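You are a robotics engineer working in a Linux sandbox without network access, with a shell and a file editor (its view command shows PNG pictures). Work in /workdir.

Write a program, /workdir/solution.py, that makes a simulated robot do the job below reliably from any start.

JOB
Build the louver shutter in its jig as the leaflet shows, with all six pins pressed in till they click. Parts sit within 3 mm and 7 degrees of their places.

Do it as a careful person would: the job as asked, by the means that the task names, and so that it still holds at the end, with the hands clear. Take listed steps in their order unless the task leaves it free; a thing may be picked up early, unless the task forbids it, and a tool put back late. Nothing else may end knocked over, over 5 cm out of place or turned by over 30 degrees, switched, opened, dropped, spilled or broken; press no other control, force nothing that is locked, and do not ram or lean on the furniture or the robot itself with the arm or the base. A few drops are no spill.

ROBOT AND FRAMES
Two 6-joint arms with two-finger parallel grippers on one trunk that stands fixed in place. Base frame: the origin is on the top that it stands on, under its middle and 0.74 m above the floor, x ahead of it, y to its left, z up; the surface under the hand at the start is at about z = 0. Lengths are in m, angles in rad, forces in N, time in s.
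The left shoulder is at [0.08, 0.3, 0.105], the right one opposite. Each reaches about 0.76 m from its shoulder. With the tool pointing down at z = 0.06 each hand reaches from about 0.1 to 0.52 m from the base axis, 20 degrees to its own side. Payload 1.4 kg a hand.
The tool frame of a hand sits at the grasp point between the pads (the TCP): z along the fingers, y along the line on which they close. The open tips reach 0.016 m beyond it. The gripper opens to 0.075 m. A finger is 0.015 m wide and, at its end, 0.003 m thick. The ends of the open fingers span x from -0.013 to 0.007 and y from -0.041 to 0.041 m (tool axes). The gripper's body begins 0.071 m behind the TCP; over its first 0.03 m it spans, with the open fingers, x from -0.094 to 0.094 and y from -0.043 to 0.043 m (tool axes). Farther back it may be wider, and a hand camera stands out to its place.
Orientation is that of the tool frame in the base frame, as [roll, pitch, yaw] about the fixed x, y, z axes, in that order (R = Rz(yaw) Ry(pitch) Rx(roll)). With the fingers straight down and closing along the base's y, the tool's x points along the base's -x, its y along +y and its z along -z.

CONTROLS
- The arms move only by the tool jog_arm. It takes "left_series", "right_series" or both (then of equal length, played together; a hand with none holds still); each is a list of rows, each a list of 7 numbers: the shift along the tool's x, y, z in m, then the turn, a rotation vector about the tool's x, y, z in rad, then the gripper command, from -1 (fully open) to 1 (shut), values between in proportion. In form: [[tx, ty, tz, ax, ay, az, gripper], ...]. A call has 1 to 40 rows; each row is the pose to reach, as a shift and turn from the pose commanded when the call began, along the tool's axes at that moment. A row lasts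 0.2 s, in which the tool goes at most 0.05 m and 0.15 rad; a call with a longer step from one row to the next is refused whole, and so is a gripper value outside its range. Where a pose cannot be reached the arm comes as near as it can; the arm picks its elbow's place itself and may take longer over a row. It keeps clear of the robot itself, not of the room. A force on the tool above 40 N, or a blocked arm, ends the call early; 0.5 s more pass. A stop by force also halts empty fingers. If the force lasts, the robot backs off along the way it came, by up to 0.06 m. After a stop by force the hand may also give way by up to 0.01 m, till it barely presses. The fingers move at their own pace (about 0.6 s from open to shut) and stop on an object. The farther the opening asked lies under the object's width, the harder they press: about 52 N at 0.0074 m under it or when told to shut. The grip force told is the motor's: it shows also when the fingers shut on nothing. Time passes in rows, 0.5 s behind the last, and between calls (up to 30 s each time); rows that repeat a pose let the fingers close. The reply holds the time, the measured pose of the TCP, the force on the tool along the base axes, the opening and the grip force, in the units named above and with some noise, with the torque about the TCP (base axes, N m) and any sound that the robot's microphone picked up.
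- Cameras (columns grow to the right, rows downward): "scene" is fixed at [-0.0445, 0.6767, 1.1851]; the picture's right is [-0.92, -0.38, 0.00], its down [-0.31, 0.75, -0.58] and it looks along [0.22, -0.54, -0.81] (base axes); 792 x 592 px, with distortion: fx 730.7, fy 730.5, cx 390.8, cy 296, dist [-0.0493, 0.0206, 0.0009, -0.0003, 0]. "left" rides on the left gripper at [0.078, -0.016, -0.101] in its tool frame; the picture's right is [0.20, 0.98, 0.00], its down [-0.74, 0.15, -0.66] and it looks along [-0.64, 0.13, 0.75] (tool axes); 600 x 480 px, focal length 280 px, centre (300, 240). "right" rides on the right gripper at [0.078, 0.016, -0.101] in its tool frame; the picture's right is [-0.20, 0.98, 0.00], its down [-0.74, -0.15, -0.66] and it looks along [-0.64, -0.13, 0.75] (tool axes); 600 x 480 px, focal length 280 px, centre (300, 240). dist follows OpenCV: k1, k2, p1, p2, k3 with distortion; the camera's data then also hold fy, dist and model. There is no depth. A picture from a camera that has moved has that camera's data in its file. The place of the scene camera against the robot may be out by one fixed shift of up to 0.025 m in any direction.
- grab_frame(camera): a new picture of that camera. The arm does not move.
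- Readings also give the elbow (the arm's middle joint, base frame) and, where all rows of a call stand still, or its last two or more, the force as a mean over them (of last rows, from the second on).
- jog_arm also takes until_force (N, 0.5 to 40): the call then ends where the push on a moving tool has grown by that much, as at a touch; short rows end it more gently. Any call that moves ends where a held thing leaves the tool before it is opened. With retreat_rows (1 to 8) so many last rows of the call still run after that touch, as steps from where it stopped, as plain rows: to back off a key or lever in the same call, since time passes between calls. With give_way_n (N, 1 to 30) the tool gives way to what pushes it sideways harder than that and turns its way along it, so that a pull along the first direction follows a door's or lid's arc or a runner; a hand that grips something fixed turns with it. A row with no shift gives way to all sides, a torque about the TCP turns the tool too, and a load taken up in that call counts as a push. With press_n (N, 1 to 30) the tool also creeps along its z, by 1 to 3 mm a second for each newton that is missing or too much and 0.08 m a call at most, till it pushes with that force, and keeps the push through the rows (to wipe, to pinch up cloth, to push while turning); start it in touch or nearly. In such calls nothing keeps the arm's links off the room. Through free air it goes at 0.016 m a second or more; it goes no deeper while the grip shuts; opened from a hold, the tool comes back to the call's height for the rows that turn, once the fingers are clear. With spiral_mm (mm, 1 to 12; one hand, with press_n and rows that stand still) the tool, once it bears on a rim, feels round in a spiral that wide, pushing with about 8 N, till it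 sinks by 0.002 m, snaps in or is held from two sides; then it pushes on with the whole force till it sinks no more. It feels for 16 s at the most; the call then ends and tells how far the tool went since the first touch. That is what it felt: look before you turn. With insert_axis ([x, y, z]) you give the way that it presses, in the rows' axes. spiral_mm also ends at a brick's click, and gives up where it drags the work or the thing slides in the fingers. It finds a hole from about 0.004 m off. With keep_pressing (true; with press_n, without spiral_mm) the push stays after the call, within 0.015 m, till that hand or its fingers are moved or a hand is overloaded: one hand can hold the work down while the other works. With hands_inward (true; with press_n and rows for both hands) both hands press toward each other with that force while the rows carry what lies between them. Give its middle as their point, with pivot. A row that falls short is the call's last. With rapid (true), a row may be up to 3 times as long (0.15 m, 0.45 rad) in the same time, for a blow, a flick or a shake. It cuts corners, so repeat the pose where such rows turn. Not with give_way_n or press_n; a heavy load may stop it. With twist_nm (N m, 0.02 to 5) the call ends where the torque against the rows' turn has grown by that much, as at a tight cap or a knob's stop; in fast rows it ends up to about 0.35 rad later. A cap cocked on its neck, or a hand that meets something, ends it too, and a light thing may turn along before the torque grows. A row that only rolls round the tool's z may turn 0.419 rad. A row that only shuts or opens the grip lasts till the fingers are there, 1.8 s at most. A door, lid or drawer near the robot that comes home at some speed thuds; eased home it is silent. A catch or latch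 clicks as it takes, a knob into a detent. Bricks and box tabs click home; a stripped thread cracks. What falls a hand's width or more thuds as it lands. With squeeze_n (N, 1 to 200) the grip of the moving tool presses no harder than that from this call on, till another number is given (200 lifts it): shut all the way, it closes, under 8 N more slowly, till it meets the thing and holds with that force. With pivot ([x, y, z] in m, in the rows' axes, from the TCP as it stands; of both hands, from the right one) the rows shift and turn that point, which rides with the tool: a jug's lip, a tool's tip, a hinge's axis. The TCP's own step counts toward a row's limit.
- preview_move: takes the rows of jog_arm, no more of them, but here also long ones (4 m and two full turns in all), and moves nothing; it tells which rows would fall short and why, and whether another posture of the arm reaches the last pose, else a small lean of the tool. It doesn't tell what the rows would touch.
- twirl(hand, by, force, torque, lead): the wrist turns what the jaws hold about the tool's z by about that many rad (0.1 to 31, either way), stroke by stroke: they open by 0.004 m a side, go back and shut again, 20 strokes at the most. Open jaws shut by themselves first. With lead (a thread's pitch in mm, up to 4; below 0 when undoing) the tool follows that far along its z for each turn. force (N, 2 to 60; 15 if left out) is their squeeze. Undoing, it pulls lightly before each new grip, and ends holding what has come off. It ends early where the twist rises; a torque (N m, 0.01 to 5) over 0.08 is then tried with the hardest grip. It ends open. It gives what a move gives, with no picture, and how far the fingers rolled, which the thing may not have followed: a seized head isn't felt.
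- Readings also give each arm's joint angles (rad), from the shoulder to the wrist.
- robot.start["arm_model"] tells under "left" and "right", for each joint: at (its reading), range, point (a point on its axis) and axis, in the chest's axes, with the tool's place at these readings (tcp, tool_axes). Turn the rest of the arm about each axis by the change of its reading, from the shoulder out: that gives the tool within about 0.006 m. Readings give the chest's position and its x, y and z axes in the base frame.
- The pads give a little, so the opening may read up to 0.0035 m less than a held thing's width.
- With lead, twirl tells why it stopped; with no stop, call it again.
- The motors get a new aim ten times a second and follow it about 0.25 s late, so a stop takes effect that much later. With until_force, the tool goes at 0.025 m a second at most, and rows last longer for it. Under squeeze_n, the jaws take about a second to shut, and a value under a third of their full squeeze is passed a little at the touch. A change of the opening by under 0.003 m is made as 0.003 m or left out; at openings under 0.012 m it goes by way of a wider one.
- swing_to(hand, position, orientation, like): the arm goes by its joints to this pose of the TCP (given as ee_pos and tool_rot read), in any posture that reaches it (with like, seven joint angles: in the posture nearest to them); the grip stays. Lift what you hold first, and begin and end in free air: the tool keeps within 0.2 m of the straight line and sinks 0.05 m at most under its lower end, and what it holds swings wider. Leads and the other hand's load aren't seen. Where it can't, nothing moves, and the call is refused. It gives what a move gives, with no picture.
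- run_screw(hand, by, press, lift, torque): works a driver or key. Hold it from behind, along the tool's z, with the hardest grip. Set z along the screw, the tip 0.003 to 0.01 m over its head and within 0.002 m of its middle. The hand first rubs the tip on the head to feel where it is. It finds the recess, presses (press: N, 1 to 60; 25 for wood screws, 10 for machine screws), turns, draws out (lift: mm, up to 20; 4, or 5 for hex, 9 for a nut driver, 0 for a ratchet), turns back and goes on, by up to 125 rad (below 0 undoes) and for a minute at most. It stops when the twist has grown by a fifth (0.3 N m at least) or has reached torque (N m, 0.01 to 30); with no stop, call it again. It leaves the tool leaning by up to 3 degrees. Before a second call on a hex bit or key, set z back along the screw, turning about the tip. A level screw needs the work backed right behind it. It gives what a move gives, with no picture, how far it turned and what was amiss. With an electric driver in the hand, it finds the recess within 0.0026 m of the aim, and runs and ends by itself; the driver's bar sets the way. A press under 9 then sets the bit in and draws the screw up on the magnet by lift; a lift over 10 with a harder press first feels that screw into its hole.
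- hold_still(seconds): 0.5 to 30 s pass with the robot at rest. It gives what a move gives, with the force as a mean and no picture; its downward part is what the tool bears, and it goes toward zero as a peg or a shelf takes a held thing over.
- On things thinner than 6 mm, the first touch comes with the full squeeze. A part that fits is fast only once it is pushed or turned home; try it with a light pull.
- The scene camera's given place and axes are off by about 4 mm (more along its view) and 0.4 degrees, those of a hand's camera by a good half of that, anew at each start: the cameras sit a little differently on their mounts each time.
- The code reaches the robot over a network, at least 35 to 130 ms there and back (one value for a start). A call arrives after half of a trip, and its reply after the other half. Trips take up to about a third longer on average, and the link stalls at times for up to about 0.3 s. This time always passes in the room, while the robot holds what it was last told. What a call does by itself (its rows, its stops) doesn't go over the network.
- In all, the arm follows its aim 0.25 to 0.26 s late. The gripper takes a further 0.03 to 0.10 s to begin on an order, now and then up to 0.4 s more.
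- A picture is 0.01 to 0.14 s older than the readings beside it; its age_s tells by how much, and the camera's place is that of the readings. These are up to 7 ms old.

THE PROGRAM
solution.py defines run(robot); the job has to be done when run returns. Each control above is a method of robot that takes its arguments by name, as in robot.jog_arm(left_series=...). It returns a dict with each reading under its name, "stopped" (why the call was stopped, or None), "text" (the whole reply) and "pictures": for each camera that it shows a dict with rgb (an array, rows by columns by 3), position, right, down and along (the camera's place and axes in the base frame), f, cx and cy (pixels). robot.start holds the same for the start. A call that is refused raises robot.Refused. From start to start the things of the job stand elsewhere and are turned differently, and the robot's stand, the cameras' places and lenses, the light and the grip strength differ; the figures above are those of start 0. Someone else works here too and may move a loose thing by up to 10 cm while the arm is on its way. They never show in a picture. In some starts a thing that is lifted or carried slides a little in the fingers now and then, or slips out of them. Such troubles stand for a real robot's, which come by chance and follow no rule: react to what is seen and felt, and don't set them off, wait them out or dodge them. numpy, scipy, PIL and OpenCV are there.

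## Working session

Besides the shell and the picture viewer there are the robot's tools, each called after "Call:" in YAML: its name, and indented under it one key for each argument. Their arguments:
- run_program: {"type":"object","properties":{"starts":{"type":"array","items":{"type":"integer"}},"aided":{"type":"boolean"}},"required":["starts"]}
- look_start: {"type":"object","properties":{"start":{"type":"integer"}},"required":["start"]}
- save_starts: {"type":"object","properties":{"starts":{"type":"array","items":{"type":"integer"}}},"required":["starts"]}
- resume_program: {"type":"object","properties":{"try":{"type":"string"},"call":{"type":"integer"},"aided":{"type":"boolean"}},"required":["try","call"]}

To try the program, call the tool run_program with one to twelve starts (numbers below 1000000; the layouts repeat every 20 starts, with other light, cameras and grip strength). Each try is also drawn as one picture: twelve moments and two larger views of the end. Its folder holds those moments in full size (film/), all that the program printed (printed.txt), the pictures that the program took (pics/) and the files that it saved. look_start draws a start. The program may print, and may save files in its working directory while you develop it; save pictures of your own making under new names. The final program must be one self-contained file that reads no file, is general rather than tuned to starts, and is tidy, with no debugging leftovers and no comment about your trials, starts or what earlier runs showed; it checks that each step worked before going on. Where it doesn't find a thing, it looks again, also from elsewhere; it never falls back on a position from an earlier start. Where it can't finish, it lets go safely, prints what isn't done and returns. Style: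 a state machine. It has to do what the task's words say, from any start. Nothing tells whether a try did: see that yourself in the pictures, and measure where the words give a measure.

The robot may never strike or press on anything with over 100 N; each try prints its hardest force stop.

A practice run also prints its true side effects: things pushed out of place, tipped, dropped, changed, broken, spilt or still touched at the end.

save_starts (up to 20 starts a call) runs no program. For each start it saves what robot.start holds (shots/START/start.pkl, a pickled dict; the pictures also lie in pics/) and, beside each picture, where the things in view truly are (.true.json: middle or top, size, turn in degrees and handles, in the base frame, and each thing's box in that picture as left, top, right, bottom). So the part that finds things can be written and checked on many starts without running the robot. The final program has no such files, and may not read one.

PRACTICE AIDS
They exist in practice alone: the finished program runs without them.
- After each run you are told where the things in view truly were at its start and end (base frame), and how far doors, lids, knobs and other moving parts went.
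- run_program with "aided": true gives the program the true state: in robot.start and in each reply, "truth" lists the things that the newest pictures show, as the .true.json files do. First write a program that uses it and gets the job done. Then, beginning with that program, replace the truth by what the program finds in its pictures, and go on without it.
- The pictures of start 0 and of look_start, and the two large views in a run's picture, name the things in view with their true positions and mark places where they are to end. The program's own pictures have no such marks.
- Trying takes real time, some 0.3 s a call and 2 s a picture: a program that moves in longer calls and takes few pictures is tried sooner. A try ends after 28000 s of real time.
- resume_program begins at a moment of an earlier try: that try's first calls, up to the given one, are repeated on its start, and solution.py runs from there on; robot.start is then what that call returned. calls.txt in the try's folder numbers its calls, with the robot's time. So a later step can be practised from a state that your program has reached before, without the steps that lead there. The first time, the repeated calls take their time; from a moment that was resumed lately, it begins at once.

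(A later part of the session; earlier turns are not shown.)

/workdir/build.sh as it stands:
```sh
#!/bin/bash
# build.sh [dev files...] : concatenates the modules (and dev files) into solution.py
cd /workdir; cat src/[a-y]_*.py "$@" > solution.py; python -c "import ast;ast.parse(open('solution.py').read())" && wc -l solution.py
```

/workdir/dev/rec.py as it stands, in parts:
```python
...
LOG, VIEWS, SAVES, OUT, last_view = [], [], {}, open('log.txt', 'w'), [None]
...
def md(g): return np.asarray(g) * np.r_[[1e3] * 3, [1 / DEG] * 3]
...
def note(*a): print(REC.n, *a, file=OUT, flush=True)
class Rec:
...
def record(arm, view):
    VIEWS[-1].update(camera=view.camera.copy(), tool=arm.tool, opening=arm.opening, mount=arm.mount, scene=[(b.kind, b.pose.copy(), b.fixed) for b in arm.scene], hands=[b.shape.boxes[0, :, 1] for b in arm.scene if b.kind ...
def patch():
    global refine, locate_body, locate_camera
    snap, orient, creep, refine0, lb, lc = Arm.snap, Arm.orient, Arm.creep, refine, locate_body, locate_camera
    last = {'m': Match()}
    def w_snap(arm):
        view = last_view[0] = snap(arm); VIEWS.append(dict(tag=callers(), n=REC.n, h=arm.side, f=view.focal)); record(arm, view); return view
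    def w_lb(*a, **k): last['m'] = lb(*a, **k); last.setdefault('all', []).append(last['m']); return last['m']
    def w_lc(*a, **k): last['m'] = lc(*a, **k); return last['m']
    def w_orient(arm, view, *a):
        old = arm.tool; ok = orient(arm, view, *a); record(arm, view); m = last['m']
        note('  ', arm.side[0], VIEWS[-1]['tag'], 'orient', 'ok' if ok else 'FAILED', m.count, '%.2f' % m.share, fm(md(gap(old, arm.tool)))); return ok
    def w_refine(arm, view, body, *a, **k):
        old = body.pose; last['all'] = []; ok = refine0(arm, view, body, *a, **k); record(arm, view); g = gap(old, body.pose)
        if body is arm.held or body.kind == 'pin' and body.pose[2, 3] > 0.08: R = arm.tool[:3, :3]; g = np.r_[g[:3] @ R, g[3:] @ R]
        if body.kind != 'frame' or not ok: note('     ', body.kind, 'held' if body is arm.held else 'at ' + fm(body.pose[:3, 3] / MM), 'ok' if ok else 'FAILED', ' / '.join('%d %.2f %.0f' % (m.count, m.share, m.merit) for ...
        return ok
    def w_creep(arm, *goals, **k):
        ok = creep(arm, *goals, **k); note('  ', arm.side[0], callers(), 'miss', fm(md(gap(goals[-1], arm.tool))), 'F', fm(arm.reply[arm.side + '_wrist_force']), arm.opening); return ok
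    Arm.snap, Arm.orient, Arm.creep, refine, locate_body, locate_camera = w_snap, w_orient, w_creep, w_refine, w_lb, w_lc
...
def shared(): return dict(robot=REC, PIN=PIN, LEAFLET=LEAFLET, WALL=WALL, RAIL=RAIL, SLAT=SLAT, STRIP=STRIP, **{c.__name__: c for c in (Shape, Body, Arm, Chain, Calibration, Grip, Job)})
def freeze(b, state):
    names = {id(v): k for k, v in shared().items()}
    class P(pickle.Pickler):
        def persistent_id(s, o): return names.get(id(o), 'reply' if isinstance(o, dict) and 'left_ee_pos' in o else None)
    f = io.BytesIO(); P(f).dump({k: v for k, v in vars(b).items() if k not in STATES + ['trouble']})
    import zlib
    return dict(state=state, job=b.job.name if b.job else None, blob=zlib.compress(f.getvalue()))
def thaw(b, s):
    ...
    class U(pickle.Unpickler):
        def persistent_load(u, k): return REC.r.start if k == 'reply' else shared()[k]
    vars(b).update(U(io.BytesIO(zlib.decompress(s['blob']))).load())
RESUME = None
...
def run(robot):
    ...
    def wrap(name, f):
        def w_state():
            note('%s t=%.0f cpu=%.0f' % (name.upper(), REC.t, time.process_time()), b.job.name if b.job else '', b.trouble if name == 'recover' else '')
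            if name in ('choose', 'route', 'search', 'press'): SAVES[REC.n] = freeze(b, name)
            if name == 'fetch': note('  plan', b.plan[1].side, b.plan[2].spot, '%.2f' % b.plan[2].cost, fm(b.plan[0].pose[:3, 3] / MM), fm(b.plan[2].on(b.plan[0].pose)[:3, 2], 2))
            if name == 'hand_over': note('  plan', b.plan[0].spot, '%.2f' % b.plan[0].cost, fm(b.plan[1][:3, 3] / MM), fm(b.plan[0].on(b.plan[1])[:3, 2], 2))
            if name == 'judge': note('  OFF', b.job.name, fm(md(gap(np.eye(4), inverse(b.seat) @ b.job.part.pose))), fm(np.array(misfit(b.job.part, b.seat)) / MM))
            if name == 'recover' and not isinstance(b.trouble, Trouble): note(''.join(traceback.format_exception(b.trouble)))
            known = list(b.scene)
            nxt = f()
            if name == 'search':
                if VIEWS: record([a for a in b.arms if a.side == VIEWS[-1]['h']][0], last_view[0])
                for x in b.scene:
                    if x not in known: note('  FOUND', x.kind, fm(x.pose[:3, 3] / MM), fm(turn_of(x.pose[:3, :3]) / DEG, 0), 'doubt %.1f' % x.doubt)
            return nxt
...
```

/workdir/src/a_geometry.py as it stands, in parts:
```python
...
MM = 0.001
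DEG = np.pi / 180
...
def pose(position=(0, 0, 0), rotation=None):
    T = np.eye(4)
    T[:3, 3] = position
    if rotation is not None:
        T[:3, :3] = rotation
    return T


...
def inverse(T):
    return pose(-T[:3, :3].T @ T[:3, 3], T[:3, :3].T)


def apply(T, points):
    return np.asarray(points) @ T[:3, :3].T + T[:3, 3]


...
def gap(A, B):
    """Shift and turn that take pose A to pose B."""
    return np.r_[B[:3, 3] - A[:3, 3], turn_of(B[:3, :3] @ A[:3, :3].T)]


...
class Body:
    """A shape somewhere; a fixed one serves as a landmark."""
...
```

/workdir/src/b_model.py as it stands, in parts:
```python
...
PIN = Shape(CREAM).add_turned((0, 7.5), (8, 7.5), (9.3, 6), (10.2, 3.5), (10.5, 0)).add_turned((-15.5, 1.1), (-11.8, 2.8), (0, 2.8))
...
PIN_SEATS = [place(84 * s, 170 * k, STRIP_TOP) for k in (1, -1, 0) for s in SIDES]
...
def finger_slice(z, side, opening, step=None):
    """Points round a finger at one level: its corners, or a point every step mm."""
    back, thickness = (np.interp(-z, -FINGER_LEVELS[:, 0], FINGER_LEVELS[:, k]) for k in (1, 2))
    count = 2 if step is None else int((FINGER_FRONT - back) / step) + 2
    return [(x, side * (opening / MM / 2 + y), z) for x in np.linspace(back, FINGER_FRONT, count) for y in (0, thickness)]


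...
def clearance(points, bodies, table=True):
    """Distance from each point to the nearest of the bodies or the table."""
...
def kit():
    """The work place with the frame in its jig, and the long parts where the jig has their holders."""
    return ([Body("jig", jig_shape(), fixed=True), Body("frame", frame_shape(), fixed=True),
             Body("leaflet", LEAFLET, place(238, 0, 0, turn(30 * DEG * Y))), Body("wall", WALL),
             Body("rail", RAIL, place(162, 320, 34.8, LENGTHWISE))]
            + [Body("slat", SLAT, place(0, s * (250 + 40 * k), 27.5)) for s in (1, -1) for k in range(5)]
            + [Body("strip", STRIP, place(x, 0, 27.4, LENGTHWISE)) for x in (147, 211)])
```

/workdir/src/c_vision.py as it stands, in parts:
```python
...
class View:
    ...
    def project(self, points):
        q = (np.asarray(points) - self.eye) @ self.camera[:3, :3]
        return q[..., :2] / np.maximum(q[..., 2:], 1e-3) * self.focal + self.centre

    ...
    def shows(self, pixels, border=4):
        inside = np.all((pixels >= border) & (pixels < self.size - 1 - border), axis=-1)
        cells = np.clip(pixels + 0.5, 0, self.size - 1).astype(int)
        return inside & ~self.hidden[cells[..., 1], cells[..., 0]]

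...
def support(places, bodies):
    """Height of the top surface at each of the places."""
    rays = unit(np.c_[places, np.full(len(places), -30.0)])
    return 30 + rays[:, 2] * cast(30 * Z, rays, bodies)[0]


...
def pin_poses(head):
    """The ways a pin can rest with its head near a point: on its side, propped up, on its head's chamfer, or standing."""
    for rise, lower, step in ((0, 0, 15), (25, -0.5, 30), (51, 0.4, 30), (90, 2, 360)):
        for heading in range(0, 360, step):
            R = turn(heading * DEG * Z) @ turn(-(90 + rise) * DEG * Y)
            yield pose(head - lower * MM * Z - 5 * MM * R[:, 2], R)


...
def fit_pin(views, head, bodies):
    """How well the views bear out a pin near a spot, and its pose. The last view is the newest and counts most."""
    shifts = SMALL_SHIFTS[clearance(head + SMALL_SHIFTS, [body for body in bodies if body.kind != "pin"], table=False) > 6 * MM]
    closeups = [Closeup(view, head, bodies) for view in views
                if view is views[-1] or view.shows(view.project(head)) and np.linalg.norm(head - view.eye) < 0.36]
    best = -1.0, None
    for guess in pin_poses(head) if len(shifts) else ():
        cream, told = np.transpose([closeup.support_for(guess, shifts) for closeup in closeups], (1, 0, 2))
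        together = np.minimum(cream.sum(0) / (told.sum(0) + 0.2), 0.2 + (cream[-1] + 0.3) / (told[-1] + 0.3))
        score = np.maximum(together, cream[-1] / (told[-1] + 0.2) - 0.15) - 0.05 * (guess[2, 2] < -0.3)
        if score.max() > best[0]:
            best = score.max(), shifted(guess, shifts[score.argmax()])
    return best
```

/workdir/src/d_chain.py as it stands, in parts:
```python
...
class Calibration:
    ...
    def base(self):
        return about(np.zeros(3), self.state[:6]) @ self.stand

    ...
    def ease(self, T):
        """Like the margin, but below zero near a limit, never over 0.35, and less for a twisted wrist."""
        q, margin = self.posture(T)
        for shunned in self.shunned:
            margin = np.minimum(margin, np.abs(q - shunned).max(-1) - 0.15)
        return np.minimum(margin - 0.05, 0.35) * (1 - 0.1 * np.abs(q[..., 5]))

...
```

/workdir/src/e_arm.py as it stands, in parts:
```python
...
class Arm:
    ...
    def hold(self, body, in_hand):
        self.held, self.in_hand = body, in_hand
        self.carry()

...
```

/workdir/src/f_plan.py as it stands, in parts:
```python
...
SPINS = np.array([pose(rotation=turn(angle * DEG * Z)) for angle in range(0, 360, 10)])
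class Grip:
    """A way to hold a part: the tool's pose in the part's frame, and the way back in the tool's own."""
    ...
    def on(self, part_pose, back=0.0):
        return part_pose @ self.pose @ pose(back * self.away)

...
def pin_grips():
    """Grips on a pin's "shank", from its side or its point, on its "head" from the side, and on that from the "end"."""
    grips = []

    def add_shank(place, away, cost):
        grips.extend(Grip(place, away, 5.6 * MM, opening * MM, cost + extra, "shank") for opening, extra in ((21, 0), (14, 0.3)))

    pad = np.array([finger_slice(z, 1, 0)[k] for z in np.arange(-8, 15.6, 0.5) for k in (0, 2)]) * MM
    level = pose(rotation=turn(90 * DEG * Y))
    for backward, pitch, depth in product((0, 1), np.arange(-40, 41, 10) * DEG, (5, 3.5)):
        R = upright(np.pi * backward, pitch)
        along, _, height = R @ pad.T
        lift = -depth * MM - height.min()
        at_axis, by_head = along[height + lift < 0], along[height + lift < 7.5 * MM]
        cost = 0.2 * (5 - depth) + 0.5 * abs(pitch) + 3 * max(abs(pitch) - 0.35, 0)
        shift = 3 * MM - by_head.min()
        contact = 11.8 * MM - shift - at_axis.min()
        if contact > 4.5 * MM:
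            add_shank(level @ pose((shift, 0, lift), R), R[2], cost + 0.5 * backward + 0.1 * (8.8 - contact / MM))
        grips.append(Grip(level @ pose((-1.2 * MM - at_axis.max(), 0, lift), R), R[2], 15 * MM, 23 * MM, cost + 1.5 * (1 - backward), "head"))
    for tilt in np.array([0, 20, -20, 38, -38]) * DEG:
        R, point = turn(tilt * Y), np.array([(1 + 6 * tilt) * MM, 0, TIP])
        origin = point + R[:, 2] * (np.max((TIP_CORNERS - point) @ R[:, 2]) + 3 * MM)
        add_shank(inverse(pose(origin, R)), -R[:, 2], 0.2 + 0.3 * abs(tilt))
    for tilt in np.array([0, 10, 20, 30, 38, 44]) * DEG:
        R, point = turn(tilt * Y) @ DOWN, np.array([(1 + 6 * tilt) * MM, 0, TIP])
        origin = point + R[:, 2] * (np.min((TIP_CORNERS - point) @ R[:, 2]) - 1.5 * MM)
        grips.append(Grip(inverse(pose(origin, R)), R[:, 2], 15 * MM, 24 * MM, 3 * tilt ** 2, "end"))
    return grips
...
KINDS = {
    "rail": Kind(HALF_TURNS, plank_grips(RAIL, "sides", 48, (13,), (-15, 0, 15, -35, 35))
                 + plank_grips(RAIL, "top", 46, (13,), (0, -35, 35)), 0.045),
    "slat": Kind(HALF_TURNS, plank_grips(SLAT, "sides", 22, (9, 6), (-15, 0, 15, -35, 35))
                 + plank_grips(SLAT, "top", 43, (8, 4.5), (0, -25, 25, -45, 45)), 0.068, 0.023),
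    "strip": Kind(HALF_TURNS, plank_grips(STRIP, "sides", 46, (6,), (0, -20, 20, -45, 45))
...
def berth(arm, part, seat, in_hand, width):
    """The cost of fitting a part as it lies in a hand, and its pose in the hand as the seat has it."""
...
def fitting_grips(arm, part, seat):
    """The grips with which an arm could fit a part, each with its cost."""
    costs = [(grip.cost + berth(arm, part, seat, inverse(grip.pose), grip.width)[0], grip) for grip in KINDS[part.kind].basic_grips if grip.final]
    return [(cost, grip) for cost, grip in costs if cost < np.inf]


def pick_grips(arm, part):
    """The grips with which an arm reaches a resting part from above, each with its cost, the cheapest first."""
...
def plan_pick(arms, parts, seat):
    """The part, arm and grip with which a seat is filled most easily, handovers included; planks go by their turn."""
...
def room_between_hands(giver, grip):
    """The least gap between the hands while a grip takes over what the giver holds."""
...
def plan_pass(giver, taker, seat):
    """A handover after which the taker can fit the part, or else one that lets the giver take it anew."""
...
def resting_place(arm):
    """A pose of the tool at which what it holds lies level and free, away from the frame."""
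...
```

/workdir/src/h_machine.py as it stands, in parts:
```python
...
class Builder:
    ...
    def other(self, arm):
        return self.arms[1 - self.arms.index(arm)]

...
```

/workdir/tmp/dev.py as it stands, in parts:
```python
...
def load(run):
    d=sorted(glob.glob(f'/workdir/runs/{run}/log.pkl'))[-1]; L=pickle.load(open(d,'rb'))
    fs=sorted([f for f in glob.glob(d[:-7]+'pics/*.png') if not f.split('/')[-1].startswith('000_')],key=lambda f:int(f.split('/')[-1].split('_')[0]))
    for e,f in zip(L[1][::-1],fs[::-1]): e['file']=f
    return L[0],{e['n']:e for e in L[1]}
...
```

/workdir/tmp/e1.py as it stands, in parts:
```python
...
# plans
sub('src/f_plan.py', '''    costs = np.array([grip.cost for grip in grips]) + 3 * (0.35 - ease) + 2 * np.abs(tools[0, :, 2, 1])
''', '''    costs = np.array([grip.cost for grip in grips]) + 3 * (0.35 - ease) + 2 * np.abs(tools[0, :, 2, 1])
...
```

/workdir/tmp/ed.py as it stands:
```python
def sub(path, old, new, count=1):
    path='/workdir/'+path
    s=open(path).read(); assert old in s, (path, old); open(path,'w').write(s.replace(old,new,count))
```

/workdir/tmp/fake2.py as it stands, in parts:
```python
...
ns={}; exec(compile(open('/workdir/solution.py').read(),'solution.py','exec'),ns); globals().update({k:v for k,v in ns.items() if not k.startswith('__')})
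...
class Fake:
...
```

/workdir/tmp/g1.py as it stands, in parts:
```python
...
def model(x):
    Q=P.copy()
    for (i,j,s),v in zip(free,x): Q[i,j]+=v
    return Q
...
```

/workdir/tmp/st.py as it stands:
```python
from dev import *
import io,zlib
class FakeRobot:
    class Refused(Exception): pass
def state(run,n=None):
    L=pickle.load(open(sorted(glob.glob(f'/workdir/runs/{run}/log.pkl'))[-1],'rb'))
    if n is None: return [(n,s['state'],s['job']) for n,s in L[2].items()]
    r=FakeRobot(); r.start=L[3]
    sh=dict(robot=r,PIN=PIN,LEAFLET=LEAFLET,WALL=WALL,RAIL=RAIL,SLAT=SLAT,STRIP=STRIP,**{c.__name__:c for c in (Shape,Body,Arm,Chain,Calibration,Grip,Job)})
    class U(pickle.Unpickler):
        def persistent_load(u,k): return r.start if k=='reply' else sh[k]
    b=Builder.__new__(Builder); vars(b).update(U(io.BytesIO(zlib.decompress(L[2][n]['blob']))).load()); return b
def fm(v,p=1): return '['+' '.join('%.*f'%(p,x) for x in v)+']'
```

```bash
cd /workdir/tmp; export OMP_NUM_THREADS=1; sed -i 's/- 0.05 \* (guess\[2, 2\] < -0.3)/- 0.08 * (guess[2, 2] < -0.3)/' ../src/c_vision.py; cat > p2.py <<'EOF'
from st import *
kind=KINDS['pin']
for run,n in (('0',None),('6',None),('9',153)):
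    n=n or [k for k,s,j in state('022_start'+run) if s=='route' and j.startswith('pin')][0]
    b=state('022_start'+run,n); g=b.holder; t=b.other(g)
    print('y0',run,[(a.side[0],['%.1f'%min([c for c,_ in fitting_grips(a,g.held,s)]+[9]) for s in PIN_SEATS]) for a in b.arms])
seat=PIN_SEATS[0]
for x in [x for x in kind.basic_grips if x.spot!='end' and x.opening>0.015][int(sys.argv[1])::2]:
    g.grip=x; g.hold(g.held,inverse(x.pose)); t0=time.time()
    p=plan_pass(g,t,seat)
    print(x.spot,'%.2f'%x.cost,fm(inverse(x.pose)[:3,3]/MM),fm(inverse(x.pose)[:3,2],2),'->',p and '%s %.2f %s room %.1f ease %.2f %.2f'%(p[0].spot,p[0].cost,fm(inverse(p[0].pose)[:3,2],2),room_between_hands(g,p[0])/MM,g.model.ease(p[1]@x.pose),t.model.ease(p[0].on(p[1]))),'%.1fs'%(time.time()-t0),flush=True)
EOF
(python p2.py 0 > o1.txt &  python p2.py 1 > o2.txt; wait); cat o1.txt; tail -n +4 o2.txt | cut -c1-60 | awk '{print $1,$2,$10,$11}' | tr '\n' ';'
```

```text
y0 0 [('l', ['0.1', '0.1', '0.8', '1.8', '0.1', '0.4']), ('r', ['0.4', '0.8', '0.3', '0.1', '0.1', '0.1'])]
y0 6 [('l', ['0.6', '0.1', '0.3', '0.4', '0.1', '0.1']), ('r', ['1.3', '9.0', '0.1', '0.1', '0.3', '0.4'])]
y0 9 [('l', ['0.4', '0.1', '0.4', '0.8', '0.1', '0.4']), ('r', ['0.8', '1.8', '0.1', '0.1', '0.1', '0.4'])]
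head 2.89 [-25.0 0.0 -7.8] [0.77 0.00 0.64] -> None 1.1s
head 2.28 [-15.2 0.0 3.9] [0.87 0.00 0.50] -> None 1.0s
shank 0.17 [10.1 0.0 15.7] [0.94 0.00 0.34] -> end 0.09 [-0.17 0.00 -0.98] room 7.1 ease 0.30 0.29 0.2s
head 1.97 [-10.2 0.0 9.9] [0.94 0.00 0.34] -> None 1.0s
head 1.59 [-10.7 0.0 9.4] [0.98 0.00 0.17] -> shank 0.94 [-0.94 0.00 0.34] room 2.8 ease 0.34 0.25 1.1s
head 1.89 [-9.5 0.0 11.2] [0.98 0.00 0.17] -> shank 0.94 [-0.94 0.00 0.34] room 2.1 ease 0.33 0.30 1.1s
head 1.50 [-10.4 0.0 10.5] [1.00 0.00 -0.00] -> shank 0.40 [-0.62 0.00 0.79] room 2.4 ease 0.34 0.29 1.1s
head 1.80 [-8.7 0.0 12.0] [1.00 0.00 -0.00] -> shank 0.40 [-0.62 0.00 0.79] room 2.1 ease 0.34 0.28 1.1s
head 1.59 [-8.3 0.0 13.1] [0.98 0.00 -0.17] -> shank 0.70 [0.62 0.00 0.79] room 2.6 ease 0.34 0.32 1.2s
head 1.89 [-7.1 0.0 14.4] [0.98 0.00 -0.17] -> shank 0.40 [-0.62 0.00 0.79] room 3.0 ease 0.32 0.30 1.2s
head 1.67 [-6.6 0.0 15.1] [0.94 0.00 -0.34] -> shank 0.70 [0.62 0.00 0.79] room 4.3 ease 0.35 0.32 1.2s
head 1.97 [4.7 0.0 12.6] [0.94 0.00 -0.34] -> None 1.1s
head 2.28 [3.5 0.0 11.8] [0.87 0.00 -0.50] -> None 1.0s
head 2.58 [4.2 0.0 13.1] [0.87 0.00 -0.50] -> None 1.0s
head 3.19 [3.8 0.0 13.6] [0.77 0.00 -0.64] -> shank 1.31 [-0.98 0.00 0.17] room 2.0 ease 0.30 0.33 1.1s
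head 1.39 [-0.9 -0.0 12.4] [-0.77 0.00 -0.64] -> shank 0.40 [0.62 0.00 0.79] room 4.1 ease 0.29 0.30 1.2s
head 0.78 [-1.5 -0.0 11.8] [-0.87 0.00 -0.50] -> shank 0.40 [0.62 0.00 0.79] room 3.8 ease 0.30 0.23 1.1s
head 0.17 [8.4 -0.0 15.1] [-0.94 0.00 -0.34] -> shank -0.00 [1.00 0.00 -0.00] room 4.6 ease 0.31 0.34 1.4s
head 0.09 [8.7 -0.0 12.8] [-0.98 0.00 -0.17] -> shank 0.09 [0.98 0.00 0.17] room 6.5 ease 0.33 0.30 1.4s
head 0.00 [8.2 -0.0 10.5] [-1.00 0.00 -0.00] -> shank -0.00 [1.00 0.00 -0.00] room 4.2 ease 0.35 0.30 1.5s
shank 1.01 [-14.2 0.0 14.2] [-0.98 0.00 0.17] -> end 0.00 [0.00 0.00 -1.00] room 5.0 ease 0.34 0.29 0.3s
shank 1.31 [-13.0 0.0 15.5] [-0.98 0.00 0.17] -> end 0.00 [0.00 0.00 -1.00] room 4.6 ease 0.34 0.30 0.3s
shank 0.94 [-10.8 0.0 16.7] [-0.94 0.00 0.34] -> end 0.09 [-0.17 0.00 -0.98] room 5.3 ease 0.35 0.30 0.3s
head 0.47 [8.1 -0.0 11.4] [-0.94 0.00 0.34] -> shank 0.40 [0.62 0.00 0.79] room 4.1 ease 0.33 0.31 1.3s
head 1.08 [8.0 -0.0 10.9] [-0.87 0.00 0.50] -> shank 0.40 [0.62 0.00 0.79] room 4.4 ease 0.30 0.34 1.3s
head 1.69 [7.9 0.0 10.2] [-0.77 0.00 0.64] -> shank 0.17 [0.94 0.00 0.34] room 2.6 ease 0.30 0.35 1.3s
shank 0.30 [4.6 0.0 19.6] [0.34 0.00 0.94] -> end 0.00 [0.00 0.00 -1.00] room 6.4 ease 0.21 0.30 0.2s
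shank 0.40 [7.6 0.0 18.8] [0.62 0.00 0.79] -> end 0.00 [0.00 0.00 -1.00] room 7.9 ease 0.29 0.30 0.2s
head 3.19 None 1.1s;head 2.58 None 1.0s;head 1.67 shank 1.31;shank 0.09 end 0.00;shank 0.39 end 0.09;shank -0.00 end 0.09;shank 0.30 end 0.00;shank 0.22 end 0.09;shank 0.52 end 0.09;shank 0.45 end 0.82;shank 0.75 end 0.82;shank 1.21 end 1.32;shank 1.51 end 1.32;head 2.89 None 1.0s;shank 2.03 None 1.1s;head 1.69 shank 0.40;head 1.08 shank 0.40;head 0.47 shank 0.40;head 0.39 shank -0.00;head 0.30 shank -0.00;head 0.09 shank 0.40;head 0.39 shank 0.40;head 0.17 shank 0.40;head 0.78 shank 0.40;head 1.39 shank 0.17;shank 0.20 end 0.09;shank 0.30 end 0.00;shank 0.40 end 0.09;
```

```bash
cd /workdir/tmp; export OMP_NUM_THREADS=1; cat > e2.py <<'EOF'
from ed import sub
F='src/f_plan.py'
sub(F,'''    pad = np.array([finger_slice(z, 1, 0)[k] for z in np.arange(-8, 15.6, 0.5) for k in (0, 2)]) * MM
''','''    pad = np.concatenate([finger_slice(z, 1, 0, 0.5) for z in np.arange(-8, 15.6, 0.5)]) * MM
''')
sub(F,'''np.arange(-40, 41, 10) * DEG, (5, 3.5))''','''np.arange(-30, 31, 10) * DEG, (5, 3.5))''')
sub(F,'''        grips.append(Grip(level @ pose((-1.2 * MM - at_axis.max(), 0, lift), R), R[2], 15 * MM, 23 * MM, cost + 1.5 * (1 - backward), "head"))
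''','''        if backward:
            grips.append(Grip(level @ pose((-1.2 * MM - at_axis.max(), 0, lift), R), R[2], 15 * MM, 23 * MM, cost, "head"))
''')
EOF
python e2.py; cat > p3.py <<'EOF'
from st import *
for run in sys.argv[1:]:
  for n,s,j in state('022_start'+run):
    if s=='route' and j.startswith('slat'):
        b=state('022_start'+run,n); g=b.holder; t=b.other(g)
        if g.grip.spot!='top': continue
        t0=time.time(); p=plan_pass(g,t,b.seat); out='%s %d %s %s %s'%(run,n,j,g.side,fm(g.in_hand[:3,3]/MM))
        t1=time.time()
        try: r=fm(resting_place(g)[:3,3]/MM,0)
        except Trouble as e: r='no rest'
        out+=' rest %s %.1fs '%(r,time.time()-t1)
        for k in range(3):
            if p is None: out+=' -> None'; break
            part=g.held; out+=' -> %s %.2f %s'%(t.side,p[0].cost,fm(inverse(p[0].pose)[:3,3]/MM,0))
            g.held=None; t.grip=p[0]; t.hold(part,inverse(p[0].pose)); g,t=t,g
            if berth(g,part,b.seat,g.in_hand,g.grip.width)[1] is not None: out+=' FIT'; break
            p=plan_pass(g,t,b.seat)
        print(out,'%.1fs'%(time.time()-t0),flush=True)
EOF
(python p3.py 2 12 14 > o1.txt &  python p3.py 8 15 11 > o2.txt; wait); cat o1.txt o2.txt; python p2.py 1 | tail -n +4 | cut -c1-130
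```

```text
2 127 slat 10 right [0.0 0.4 8.4] rest [-12 -264 37] 0.4s  -> left 0.72 [-34 0 26] -> right 0.62 [1 0 26] FIT 2.8s
2 142 slat 10 right [0.6 0.3 10.2] rest [21 -317 38] 0.3s  -> left 0.88 [-33 0 30] -> right 0.42 [-14 0 27] FIT 2.8s
2 144 slat 10 right [0.6 0.3 10.2] rest [30 -321 38] 0.3s  -> left 0.88 [-33 0 30] -> right 0.42 [-14 0 27] FIT 2.7s
2 159 slat 10 right [0.6 0.2 10.6] rest [-24 -247 38] 0.3s  -> left 0.88 [-33 0 30] -> right 0.42 [-14 0 27] FIT 2.7s
2 174 slat 10 right [0.3 0.3 10.4] rest [-13 -313 38] 0.3s  -> left 0.88 [-33 0 30] -> right 0.42 [-14 0 27] FIT 2.6s
2 189 slat 10 right [0.3 0.2 10.7] rest [-7 -284 39] 0.3s  -> left 0.88 [-33 0 30] -> right 0.58 [-13 0 29] FIT 2.6s
2 204 slat 10 right [-0.1 0.3 10.7] rest [28 -298 39] 0.3s  -> left 0.72 [-34 0 26] -> right 0.58 [-17 -0 23] FIT 2.5s
2 219 slat 10 right [-0.8 0.3 10.1] rest [20 -324 38] 0.3s  -> left 0.88 [-33 0 30] -> right 0.42 [-16 0 24] FIT 2.5s
2 234 slat 10 right [0.7 0.3 10.9] rest [24 -251 39] 0.3s  -> left 0.88 [-33 0 30] -> right 0.42 [-14 0 27] FIT 2.5s
2 251 slat 10 right [0.5 0.3 14.6] rest [15 -269 43] 0.3s  -> left 0.88 [-33 0 30] -> right 0.42 [-16 0 24] FIT 2.6s
2 266 slat 10 right [-0.5 0.3 14.8] rest [22 -318 43] 0.3s  -> left 0.72 [-34 0 26] -> right 0.42 [-14 0 27] FIT 2.6s
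12 67 slat 1 left [0.1 0.0 8.7] rest [96 254 36] 0.3s  -> right 0.88 [-33 0 30] FIT 1.4s
12 78 slat 1 left [0.2 -0.1 9.1] rest [125 257 37] 0.3s  -> right 0.72 [-34 0 26] FIT 1.4s
12 113 slat 1 left [-1.9 -0.2 13.4] rest [205 337 30] 0.3s  -> right 0.80 [35 0 22] FIT 1.5s
12 223 slat 5 left [-23.7 0.0 10.1] rest [110 269 38] 0.3s  -> right 0.40 [15 0 22] FIT 1.4s
12 236 slat 5 left [-25.0 -0.2 10.7] rest [96 282 38] 0.3s  -> right 0.40 [15 0 22] FIT 1.3s
12 246 slat 5 left [-25.3 -0.1 11.4] rest [3 269 38] 0.3s  -> right 0.40 [15 0 22] FIT 1.3s
12 256 slat 5 left [-25.4 -0.1 11.7] rest [-11 321 39] 0.3s  -> right 0.40 [15 0 22] FIT 1.3s
12 267 slat 5 left [-25.4 -0.0 11.9] rest [-2 313 38] 0.3s  -> right 0.40 [15 0 22] FIT 1.3s
12 277 slat 5 left [-25.3 -0.0 12.1] rest [-12 283 38] 0.3s  -> right 0.40 [15 0 22] FIT 1.3s
14 66 slat 1 left [-0.7 -0.2 9.5] rest [159 338 35] 0.3s  -> right 0.88 [-33 0 30] FIT 1.4s
8 126 slat 9 right [0.3 0.1 7.9] rest [-5 -266 36] 0.4s  -> left 0.80 [35 0 22] -> right 0.20 [0 0 22] FIT 2.0s
8 129 slat 9 right [0.3 0.1 7.9] rest [25 -245 36] 0.3s  -> left 0.88 [-33 0 30] -> right 0.12 [-16 0 21] FIT 1.9s
8 145 slat 9 right [-0.0 0.3 9.5] rest [-15 -231 38] 0.3s  -> left 0.88 [-33 0 30] -> right 0.48 [2 0 23] FIT 1.9s
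8 161 slat 9 right [0.6 0.2 8.7] rest [-24 -247 36] 0.3s  -> left 0.88 [-33 0 30] -> right 0.30 [-15 0 25] FIT 1.9s
8 164 slat 9 right [0.6 0.2 8.7] rest [18 -270 37] 0.3s  -> left 0.88 [-33 0 30] -> right 0.30 [-15 0 25] FIT 1.9s
8 179 slat 9 right [-0.4 0.1 11.2] rest [-3 -233 40] 0.3s  -> left 0.72 [-34 -0 26] -> right 0.12 [-14 0 24] FIT 1.9s
8 195 slat 9 right [0.7 0.1 14.1] rest [5 -248 42] 0.3s  -> left 0.88 [-33 0 30] -> right 0.48 [2 0 23] FIT 1.9s
8 210 slat 9 right [0.4 0.3 10.3] rest [4 -238 38] 0.3s  -> left 0.88 [-33 0 30] -> right 0.00 [-15 0 22] FIT 1.8s
8 225 slat 9 right [-0.1 -0.0 10.5] rest [26 -252 39] 0.3s  -> left 0.80 [35 0 22] -> right 0.12 [-16 0 21] FIT 1.8s
8 240 slat 9 right [-0.0 0.3 10.3] rest [7 -257 38] 0.3s  -> left 0.88 [-33 0 30] -> right 0.00 [-15 0 22] FIT 1.8s
15 131 slat 9 left [0.6 -0.2 11.4] rest [-158 486 17] 0.3s  -> right 0.72 [-34 0 26] FIT 1.3s
15 142 slat 9 left [0.7 0.0 12.4] rest [-122 483 17] 0.3s  -> right 0.72 [-34 0 26] FIT 1.3s
15 152 slat 9 left [0.8 0.1 13.1] rest [-150 504 17] 0.3s  -> right 0.72 [-34 0 26] FIT 1.3s
15 162 slat 9 left [0.9 0.1 13.4] rest [-133 483 17] 0.3s  -> right 0.72 [-34 0 26] FIT 1.3s
15 172 slat 9 left [0.8 0.1 13.6] rest [-159 474 17] 0.3s  -> right 0.72 [-34 0 26] FIT 1.4s
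15 182 slat 9 left [0.9 0.1 13.8] rest [-140 510 17] 0.3s  -> right 0.88 [-33 0 30] FIT 1.4s
15 198 slat 9 left [0.0 -0.4 12.4] rest [-142 470 17] 0.3s  -> right 0.88 [-33 0 30] FIT 1.4s
15 209 slat 9 left [0.1 -0.1 13.1] rest [89 513 17] 0.3s  -> right 0.88 [-33 0 30] FIT 1.4s
shank 0.17 [10.1 0.0 15.7] [0.94 0.00 0.34] -> end 0.09 [-0.17 0.00 -0.98] room 7.1 ease 0.30 0.29 0.2s
shank 0.09 [10.5 0.0 13.1] [0.98 0.00 0.17] -> end 0.00 [0.00 0.00 -1.00] room 5.2 ease 0.29 0.30 0.2s
shank -0.00 [10.0 0.0 10.5] [1.00 0.00 -0.00] -> end 0.00 [0.00 0.00 -1.00] room 4.5 ease 0.29 0.31 0.3s
shank 0.22 [11.2 0.0 9.7] [0.98 0.00 -0.17] -> end 0.09 [-0.17 0.00 -0.98] room 4.2 ease 0.31 0.33 0.3s
shank 0.45 [12.3 0.0 8.3] [0.94 0.00 -0.34] -> end 0.82 [-0.50 0.00 -0.87] room 5.6 ease 0.30 0.33 0.3s
shank 1.21 [13.2 0.0 6.2] [0.87 0.00 -0.50] -> end 1.32 [-0.62 0.00 -0.79] room 8.3 ease 0.30 0.35 0.3s
head 0.78 [5.7 -0.0 15.9] [-0.87 0.00 -0.50] -> shank 0.17 [0.94 0.00 0.34] room 6.5 ease 0.30 0.34 1.5s
head 0.17 [8.4 -0.0 15.1] [-0.94 0.00 -0.34] -> shank 0.09 [0.98 0.00 0.17] room 7.0 ease 0.34 0.31 1.4s
head 0.09 [8.7 -0.0 12.8] [-0.98 0.00 -0.17] -> shank 0.09 [0.98 0.00 0.17] room 6.5 ease 0.34 0.30 1.5s
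head 0.00 [8.2 -0.0 10.5] [-1.00 0.00 -0.00] -> shank 0.40 [0.62 0.00 0.79] room 7.2 ease 0.33 0.30 1.6s
shank 1.01 [-14.2 0.0 14.2] [-0.98 0.00 0.17] -> end 0.09 [-0.17 0.00 -0.98] room 5.5 ease 0.34 0.30 0.3s
shank 1.31 [-13.0 0.0 15.5] [-0.98 0.00 0.17] -> end 0.09 [-0.17 0.00 -0.98] room 5.0 ease 0.35 0.30 0.3s
shank 0.94 [-10.8 0.0 16.7] [-0.94 0.00 0.34] -> end 0.09 [-0.17 0.00 -0.98] room 5.3 ease 0.34 0.30 0.3s
shank 1.40 [-9.9 0.0 17.9] [-0.94 0.00 0.34] -> end 0.00 [0.00 0.00 -1.00] room 5.2 ease 0.34 0.30 0.2s
shank 1.60 [-8.0 0.0 18.4] [-0.87 0.00 0.50] -> end 0.09 [-0.17 0.00 -0.98] room 4.9 ease 0.34 0.30 0.3s
head 1.08 [8.0 -0.0 10.9] [-0.87 0.00 0.50] -> shank 0.40 [0.62 0.00 0.79] room 4.4 ease 0.30 0.35 1.5s
shank 0.30 [4.6 0.0 19.6] [0.34 0.00 0.94] -> end 0.00 [0.00 0.00 -1.00] room 6.4 ease 0.27 0.32 0.2s
shank 0.40 [7.6 0.0 18.8] [0.62 0.00 0.79] -> end 0.00 [0.00 0.00 -1.00] room 7.9 ease 0.30 0.31 0.2s
```

```bash
cd /workdir/tmp; export OMP_NUM_THREADS=1; cat > e2.py <<'EOF'
from ed import sub
sub('dev/rec.py',"""'reply' if isinstance(o, dict) and 'left_ee_pos' in o else None)""","""'reply' if isinstance(o, dict) and 'left_ee_pos' in o else 'view' if isinstance(o, View) else None)""")
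sub('dev/rec.py',"""return REC.r.start if k == 'reply' else shared()[k]
    vars(b).update(U(io.BytesIO(zlib.decompress(s['blob']))).load())""","""return REC.r.start if k == 'reply' else shared().get(k)
    vars(b).update(U(io.BytesIO(zlib.decompress(s['blob']))).load())
    for x in [b] + b.scene + b.lost: x.views = []""")
sub('dev/rec.py',"STATES + ['trouble']","STATES + ['trouble', 'faults']")
sub('dev/rec.py',"""    global refine, locate_body, locate_camera
""","""    global refine, locate_body, locate_camera, sight
    sight0 = sight
    def w_sight(arm, part, loose):
        old = part.pose; sight0(arm, part, loose); record(arm, last_view[0])
        if part.kind == 'pin': note('      pin at', fm(part.pose[:3, 3] / MM), fm(part.pose[:3, 2], 2), fm(md(gap(old, part.pose))))
    sight = w_sight
""")
sub('dev/rec.py',"""                    if x not in known: note(""","""                    if x not in known and not any(y.kind == x.kind and np.linalg.norm(gap(x.pose, y.pose)[:3]) < 0.004 for y in known): note(""")
sub('tmp/st.py',"sh[k]","sh.get(k)")
EOF
python e2.py; cat fake2.py | head -60; cat mkmodes.py
```

```text
# kinematic stand-in with vision that always agrees (or fails at random): exercises every state
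import sys,pickle,numpy as np,time
ns={}; exec(compile(open('/workdir/solution.py').read(),'solution.py','exec'),ns); globals().update({k:v for k,v in ns.items() if not k.startswith('__')})
N,P=int(sys.argv[1]),float(sys.argv[2]); rg=np.random.default_rng(N); ARMS={}
class Fake:
    class Refused(Exception): pass
    def __init__(s,n):
        s.start=pickle.load(open(f'/workdir/shots/{n}/start.pkl','rb')); s.r=dict(s.start)
    def jog_arm(s,**kw):
        for h in ('left','right'):
            if h+'_series' in kw:
                row=kw[h+'_series'][-1]; T=read_pose(s.r,h)@pose(row[:3],turn(row[3:6])); o=0.0375*(1-row[6]); a=ARMS.get(h)
                if o==0 and a.grip and rg.random()>P/30: o=a.grip.width-0.001
                s.r=dict(s.r); s.r[h+'_ee_pos']=T[:3,3]; s.r[h+'_tool_rot']=Rotation.from_matrix(T[:3,:3]).as_euler('xyz'); s.r[h+'_opening']=o
        s.r=dict(s.r,text='',stopped=None,heard='snap' if rg.random()>(0.97 if P else 0) else ''); return s.r
    def grab_frame(s,camera): return {'pictures':{camera:s.start['pictures'][camera]}}
def fj(a,p):
    ARMS[a.side]=a; a.model=Calibration(a.chain,pose((-0.284,-{0:-.055,7:-.005,6:.095}.get(N,.045),0)),a.model.q); a.carry(); return True
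Arm.find_jig=fj; Arm.orient=lambda *a:True
def lb(view,body,*a):
    m=Match()
    if rg.random()>P: m.count,m.share,m.merit=80,.9,50
    return m
ns['locate_body']=lb
def fp(view,around):
    out=[]
    if sum(b.kind=='pin' for b in around)<6:
        for _ in range(1): p=rg.uniform((.08,-.44),(.11,-.2)); out.append(Body('pin',PIN,lying(np.r_[p,support(np.array([p]),around)[0]+.0075],rg.uniform(0,6.3))))
    return out
ns['find_pins']=fp; ns['plank_guesses']=lambda *a:[]
t=time.time(); ns['run'](Fake(N)); print(time.time()-t)
# mkmodes.py start=mode ... : writes dev/modes.py, which tells the starts apart by their first readings
import sys,pickle
T={}
for a in sys.argv[1:]:
    n,m=a.split('='); s=pickle.load(open(f'/workdir/shots/{n}/start.pkl','rb')); T[str(list(s['left_ee_pos'])+list(s['right_ee_pos'])+[round(s['pictures']['left']['f'],1)])]=m
assert len(T)==len(sys.argv)-1
open('/workdir/dev/modes.py','w').write('MODES = %r\n'%T+open('/workdir/dev/t_modes.py').read())
```

```bash
cd /workdir/tmp; export OMP_NUM_THREADS=1; python - <<'EOF'
s=open('fake2.py').read(); i=s.index('def fp(')
s=s[:i]+'''HEADS=[]
while len(HEADS)<6:
    p=rg.uniform((-.1,-.49),(.27,-.21)); z=support(p+0.02*SPINS[::4,:2,0],kit()[:2])
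    if z.max()<0.013 and np.ptp(z)<1e-3 and all(np.linalg.norm(p-h[:2,3])>.03 for h in HEADS):
        G=list(pin_poses(np.r_[p,z[0]+.0075])); HEADS.append(G[rg.integers(24)] if len(HEADS)>1 else G[-1] if len(HEADS) else G[rg.integers(36,48)])
def rs(view,around,count=12):
    n=sum(b.kind=='pin' and b.fitted for b in around); TAKEN[:]=TAKEN[-n:] if n else []
    return [h[:3,3] for k,h in enumerate(HEADS) if k not in TAKEN and view.shows(view.project(h[:3,3]))]
TAKEN=[]
def fp(views,head,around):
    d=[np.linalg.norm(h[:3,3]-head) for h in HEADS]; k=int(np.argmin(d))
    if d[k]>0.012 or rg.random()<P or any(b.kind=='pin' and np.linalg.norm(b.pose[:3,3]-head)<0.012 for b in around): return -1,None
    return 0.7,HEADS[k]
co=ns['close_on']
def co2(arm,part,grip):
    co(arm,part,grip)
    if part.kind=='pin' and part.pose[2,3]<0.04: TAKEN.append(int(np.argmin([np.linalg.norm(h[:3,3]-part.pose[:3,3]) for h in HEADS]))); print('pin',arm.side,grip.spot,'%.2f'%grip.cost,part.pose[2,2].round(2))
ns['close_on']=co2; ns['fit_pin']=fp; ns['round_spots']=rs; ns['plank_guesses']=lambda *a:[]
t=time.time(); ns['run'](Fake(N)); print(time.time()-t)
'''
open('fake2.py','w').write(s)
EOF
cd ..; ./build.sh; cd tmp; (timeout 560 python fake2.py 0 0 > o1.txt 2>&1 & timeout 560 python fake2.py 6 0.03 > o2.txt 2>&1; wait); tail -30 o1.txt; echo; tail -40 o2.txt
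```

```text
2137 solution.py
pin right shank -0.00 -0.0
pin right shank -0.00 -0.0
pin right shank 0.22 0.0
pin right shank 0.20 -0.78
pin right shank 0.30 -1.0
trouble: no hand gets at a pin
trouble: no hand gets at a pin
trouble: no hand gets at a pin
trouble: no hand gets at a pin
trouble: no hand gets at a pin
trouble: no hand gets at a pin
trouble: no hand gets at a pin
trouble: no hand gets at a pin
trouble: no hand gets at a pin
trouble: no hand gets at a pin
trouble: no hand gets at a pin
giving up: no hand gets at a pin
not done: pin 6
22.810250997543335

pin right shank -0.00 0.0
pin right shank -0.00 0.0
pin right shank 0.20 -1.0
pin right shank 0.20 -0.78
pin right shank 0.22 0.0
pin right shank 0.22 0.0
the shutter is built
21.203522443771362
```

```bash
cd /workdir/tmp; export OMP_NUM_THREADS=1; cat > p4.py <<'EOF'
from st import *
rg=np.random.default_rng(1)
for run in sys.argv[1:]:
    n=[k for k,s,j in state('022_start'+run) if s=='search' and j.startswith('pin')][0]
    b=state('022_start'+run,n); b.scene[:]=[x for x in b.scene if x.kind not in('slat','rail','pin')]
    for a in b.arms: a.failures=[]
    print('start',run,fm(b.arms[1].model.base[:3,3]/MM)); out=[]; t=time.time(); spots={}
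    while len(out)<250:
        p=rg.uniform((-.11,-.5),(.275,-.2)); z=support(p[None],b.scene)[0]
        if z>0.013: continue
        G=list(pin_poses(np.r_[p,z+.0075])); k=rg.integers(24) if rg.random()<.85 else rg.integers(36,49); P=Body('pin',PIN,G[k])
        if clearance(apply(P.pose,PIN.points),b.scene,False).min()<-0.3*MM: continue
        plan=None
        for lee in range(4):
            P.leeway=lee*MM; plan=plan_pick(b.arms,[P],PIN_SEATS[0])
            if plan: break
        out.append(lee if plan else 9)
        if plan: key=(plan[1].side[0],plan[2].spot); spots[key]=spots.get(key,0)+1
        if lee>1 or not plan: print('  ',fm(p/MM,0),'z%.0f'%(z/MM),'h%.0f r%.0f'%(np.degrees(np.arctan2(-P.pose[1,2],-P.pose[0,2])),np.degrees(np.arcsin(-P.pose[2,2]))),'leeway',out[-1],'reach',len(pick_grips(b.arms[1],P)),plan and plan[2].spot,flush=True)
    print(np.bincount(out),spots,'%.0fs'%(time.time()-t))
EOF
(timeout 560 python p4.py 0 > o1.txt 2>&1 & timeout 560 python p4.py 6 9 > o2.txt 2>&1; wait); cat o1.txt o2.txt
```

```text
start 0 [-275.4 54.9 -5.2]
   [218 -322] z12 h120 r-0 leeway 9 reach 134 None
   [217 -318] z12 h-105 r-0 leeway 9 reach 249 None
   [26 -337] z12 h-15 r-0 leeway 2 reach 192 shank
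   [30 -235] z12 h30 r-0 leeway 2 reach 199 shank
   [-80 -459] z0 h180 r-0 leeway 2 reach 216 shank
   [71 -294] z12 h-90 r-0 leeway 3 reach 309 shank
   [72 -327] z12 h90 r-0 leeway 3 reach 311 shank
   [252 -430] z0 h-120 r-0 leeway 9 reach 198 None
[239   3   3   2   0   0   0   0   0   3] {('r', 'shank'): 193, ('r', 'head'): 52, ('l', 'shank'): 2} 26s
start 6 [-271.1 -95.5 -3.4]
   [106 -384] z12 h75 r-0 leeway 3 reach 267 head
   [265 -226] z0 h15 r-0 leeway 9 reach 64 None
   [71 -294] z12 h-90 r-0 leeway 3 reach 300 shank
   [104 -269] z12 h75 r-0 leeway 2 reach 203 shank
   [109 -337] z12 h90 r-0 leeway 3 reach 289 shank
   [99 -374] z12 h45 r-0 leeway 2 reach 186 shank
   [71 -278] z12 h105 r-0 leeway 3 reach 315 head
[241   2   2   4   0   0   0   0   0   1] {('r', 'shank'): 205, ('r', 'head'): 29, ('l', 'head'): 11, ('l', 'shank'): 4} 28s
start 9 [-279.7 -42.7 -6.1]
   [96 -362] z12 h-15 r-0 leeway 3 reach 164 shank
   [253 -362] z0 h-120 r-0 leeway 9 reach 170 None
   [-74 -329] z12 h-75 r-0 leeway 9 reach 191 None
   [-41 -204] z12 h60 r-0 leeway 2 reach 202 head
   [110 -393] z12 h-15 r-0 leeway 9 reach 160 None
   [248 -351] z0 h-90 r-0 leeway 9 reach 242 None
   [174 -232] z12 h-30 r-0 leeway 9 reach 130 None
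[239   4   1   1   0   0   0   0   0   5] {('r', 'shank'): 184, ('r', 'head'): 47, ('l', 'head'): 6, ('l', 'shank'): 8} 29s
```

```bash
cd /workdir/tmp; export OMP_NUM_THREADS=1; cat > e2.py <<'EOF'
from ed import sub
F='src/f_plan.py'
sub(F,'((21, 0), (14, 0.3)))','((21, 0), (14, 0.3), (10, 1.2)))')
sub(F,'''            grips.append(Grip(level @ pose((-1.2 * MM - at_axis.max(), 0, lift), R), R[2], 15 * MM, 23 * MM, cost, "head"))
''','''            grips += [Grip(level @ pose((-1.2 * MM - at_axis.max(), 0, lift), R), R[2], 15 * MM, opening * MM, cost + extra, "head")
                      for opening, extra in ((23, 0), (19, 0.9))]
''')
EOF
python e2.py; (timeout 560 python p4.py 0 > o1.txt 2>&1 & timeout 560 python p4.py 6 9 > o2.txt 2>&1; wait); cat o1.txt o2.txt; cd ..; echo "MODES = {}" > dev/modes.py; cat dev/t_modes.py >> dev/modes.py; ./build.sh dev/rec.py dev/modes.py
```

```text
start 0 [-275.4 54.9 -5.2]
   [218 -322] z12 h120 r-0 leeway 3 reach 232 head
   [217 -318] z12 h-105 r-0 leeway 9 reach 407 None
   [26 -337] z12 h-15 r-0 leeway 2 reach 288 shank
   [252 -430] z0 h-120 r-0 leeway 3 reach 324 head
[243   3   1   2   0   0   0   0   0   1] {('r', 'shank'): 192, ('r', 'head'): 54, ('l', 'head'): 1, ('l', 'shank'): 2} 33s
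start 6 [-271.1 -95.5 -3.4]
   [106 -384] z12 h75 r-0 leeway 2 reach 437 head
   [265 -226] z0 h15 r-0 leeway 2 reach 96 shank
   [109 -337] z12 h90 r-0 leeway 2 reach 472 shank
   [71 -278] z12 h105 r-0 leeway 3 reach 514 head
[243   3   3   1] {('r', 'shank'): 206, ('r', 'head'): 29, ('l', 'head'): 11, ('l', 'shank'): 4} 35s
start 9 [-279.7 -42.7 -6.1]
   [96 -362] z12 h-15 r-0 leeway 3 reach 246 shank
   [253 -362] z0 h-120 r-0 leeway 2 reach 284 head
   [-74 -329] z12 h-75 r-0 leeway 3 reach 309 head
   [110 -393] z12 h-15 r-0 leeway 9 reach 240 None
   [248 -351] z0 h-90 r-0 leeway 3 reach 396 shank
   [174 -232] z12 h-30 r-0 leeway 9 reach 196 None
[241   3   1   3   0   0   0   0   0   2] {('r', 'shank'): 184, ('r', 'head'): 50, ('l', 'head'): 6, ('l', 'shank'): 8} 38s
2259 solution.py
```

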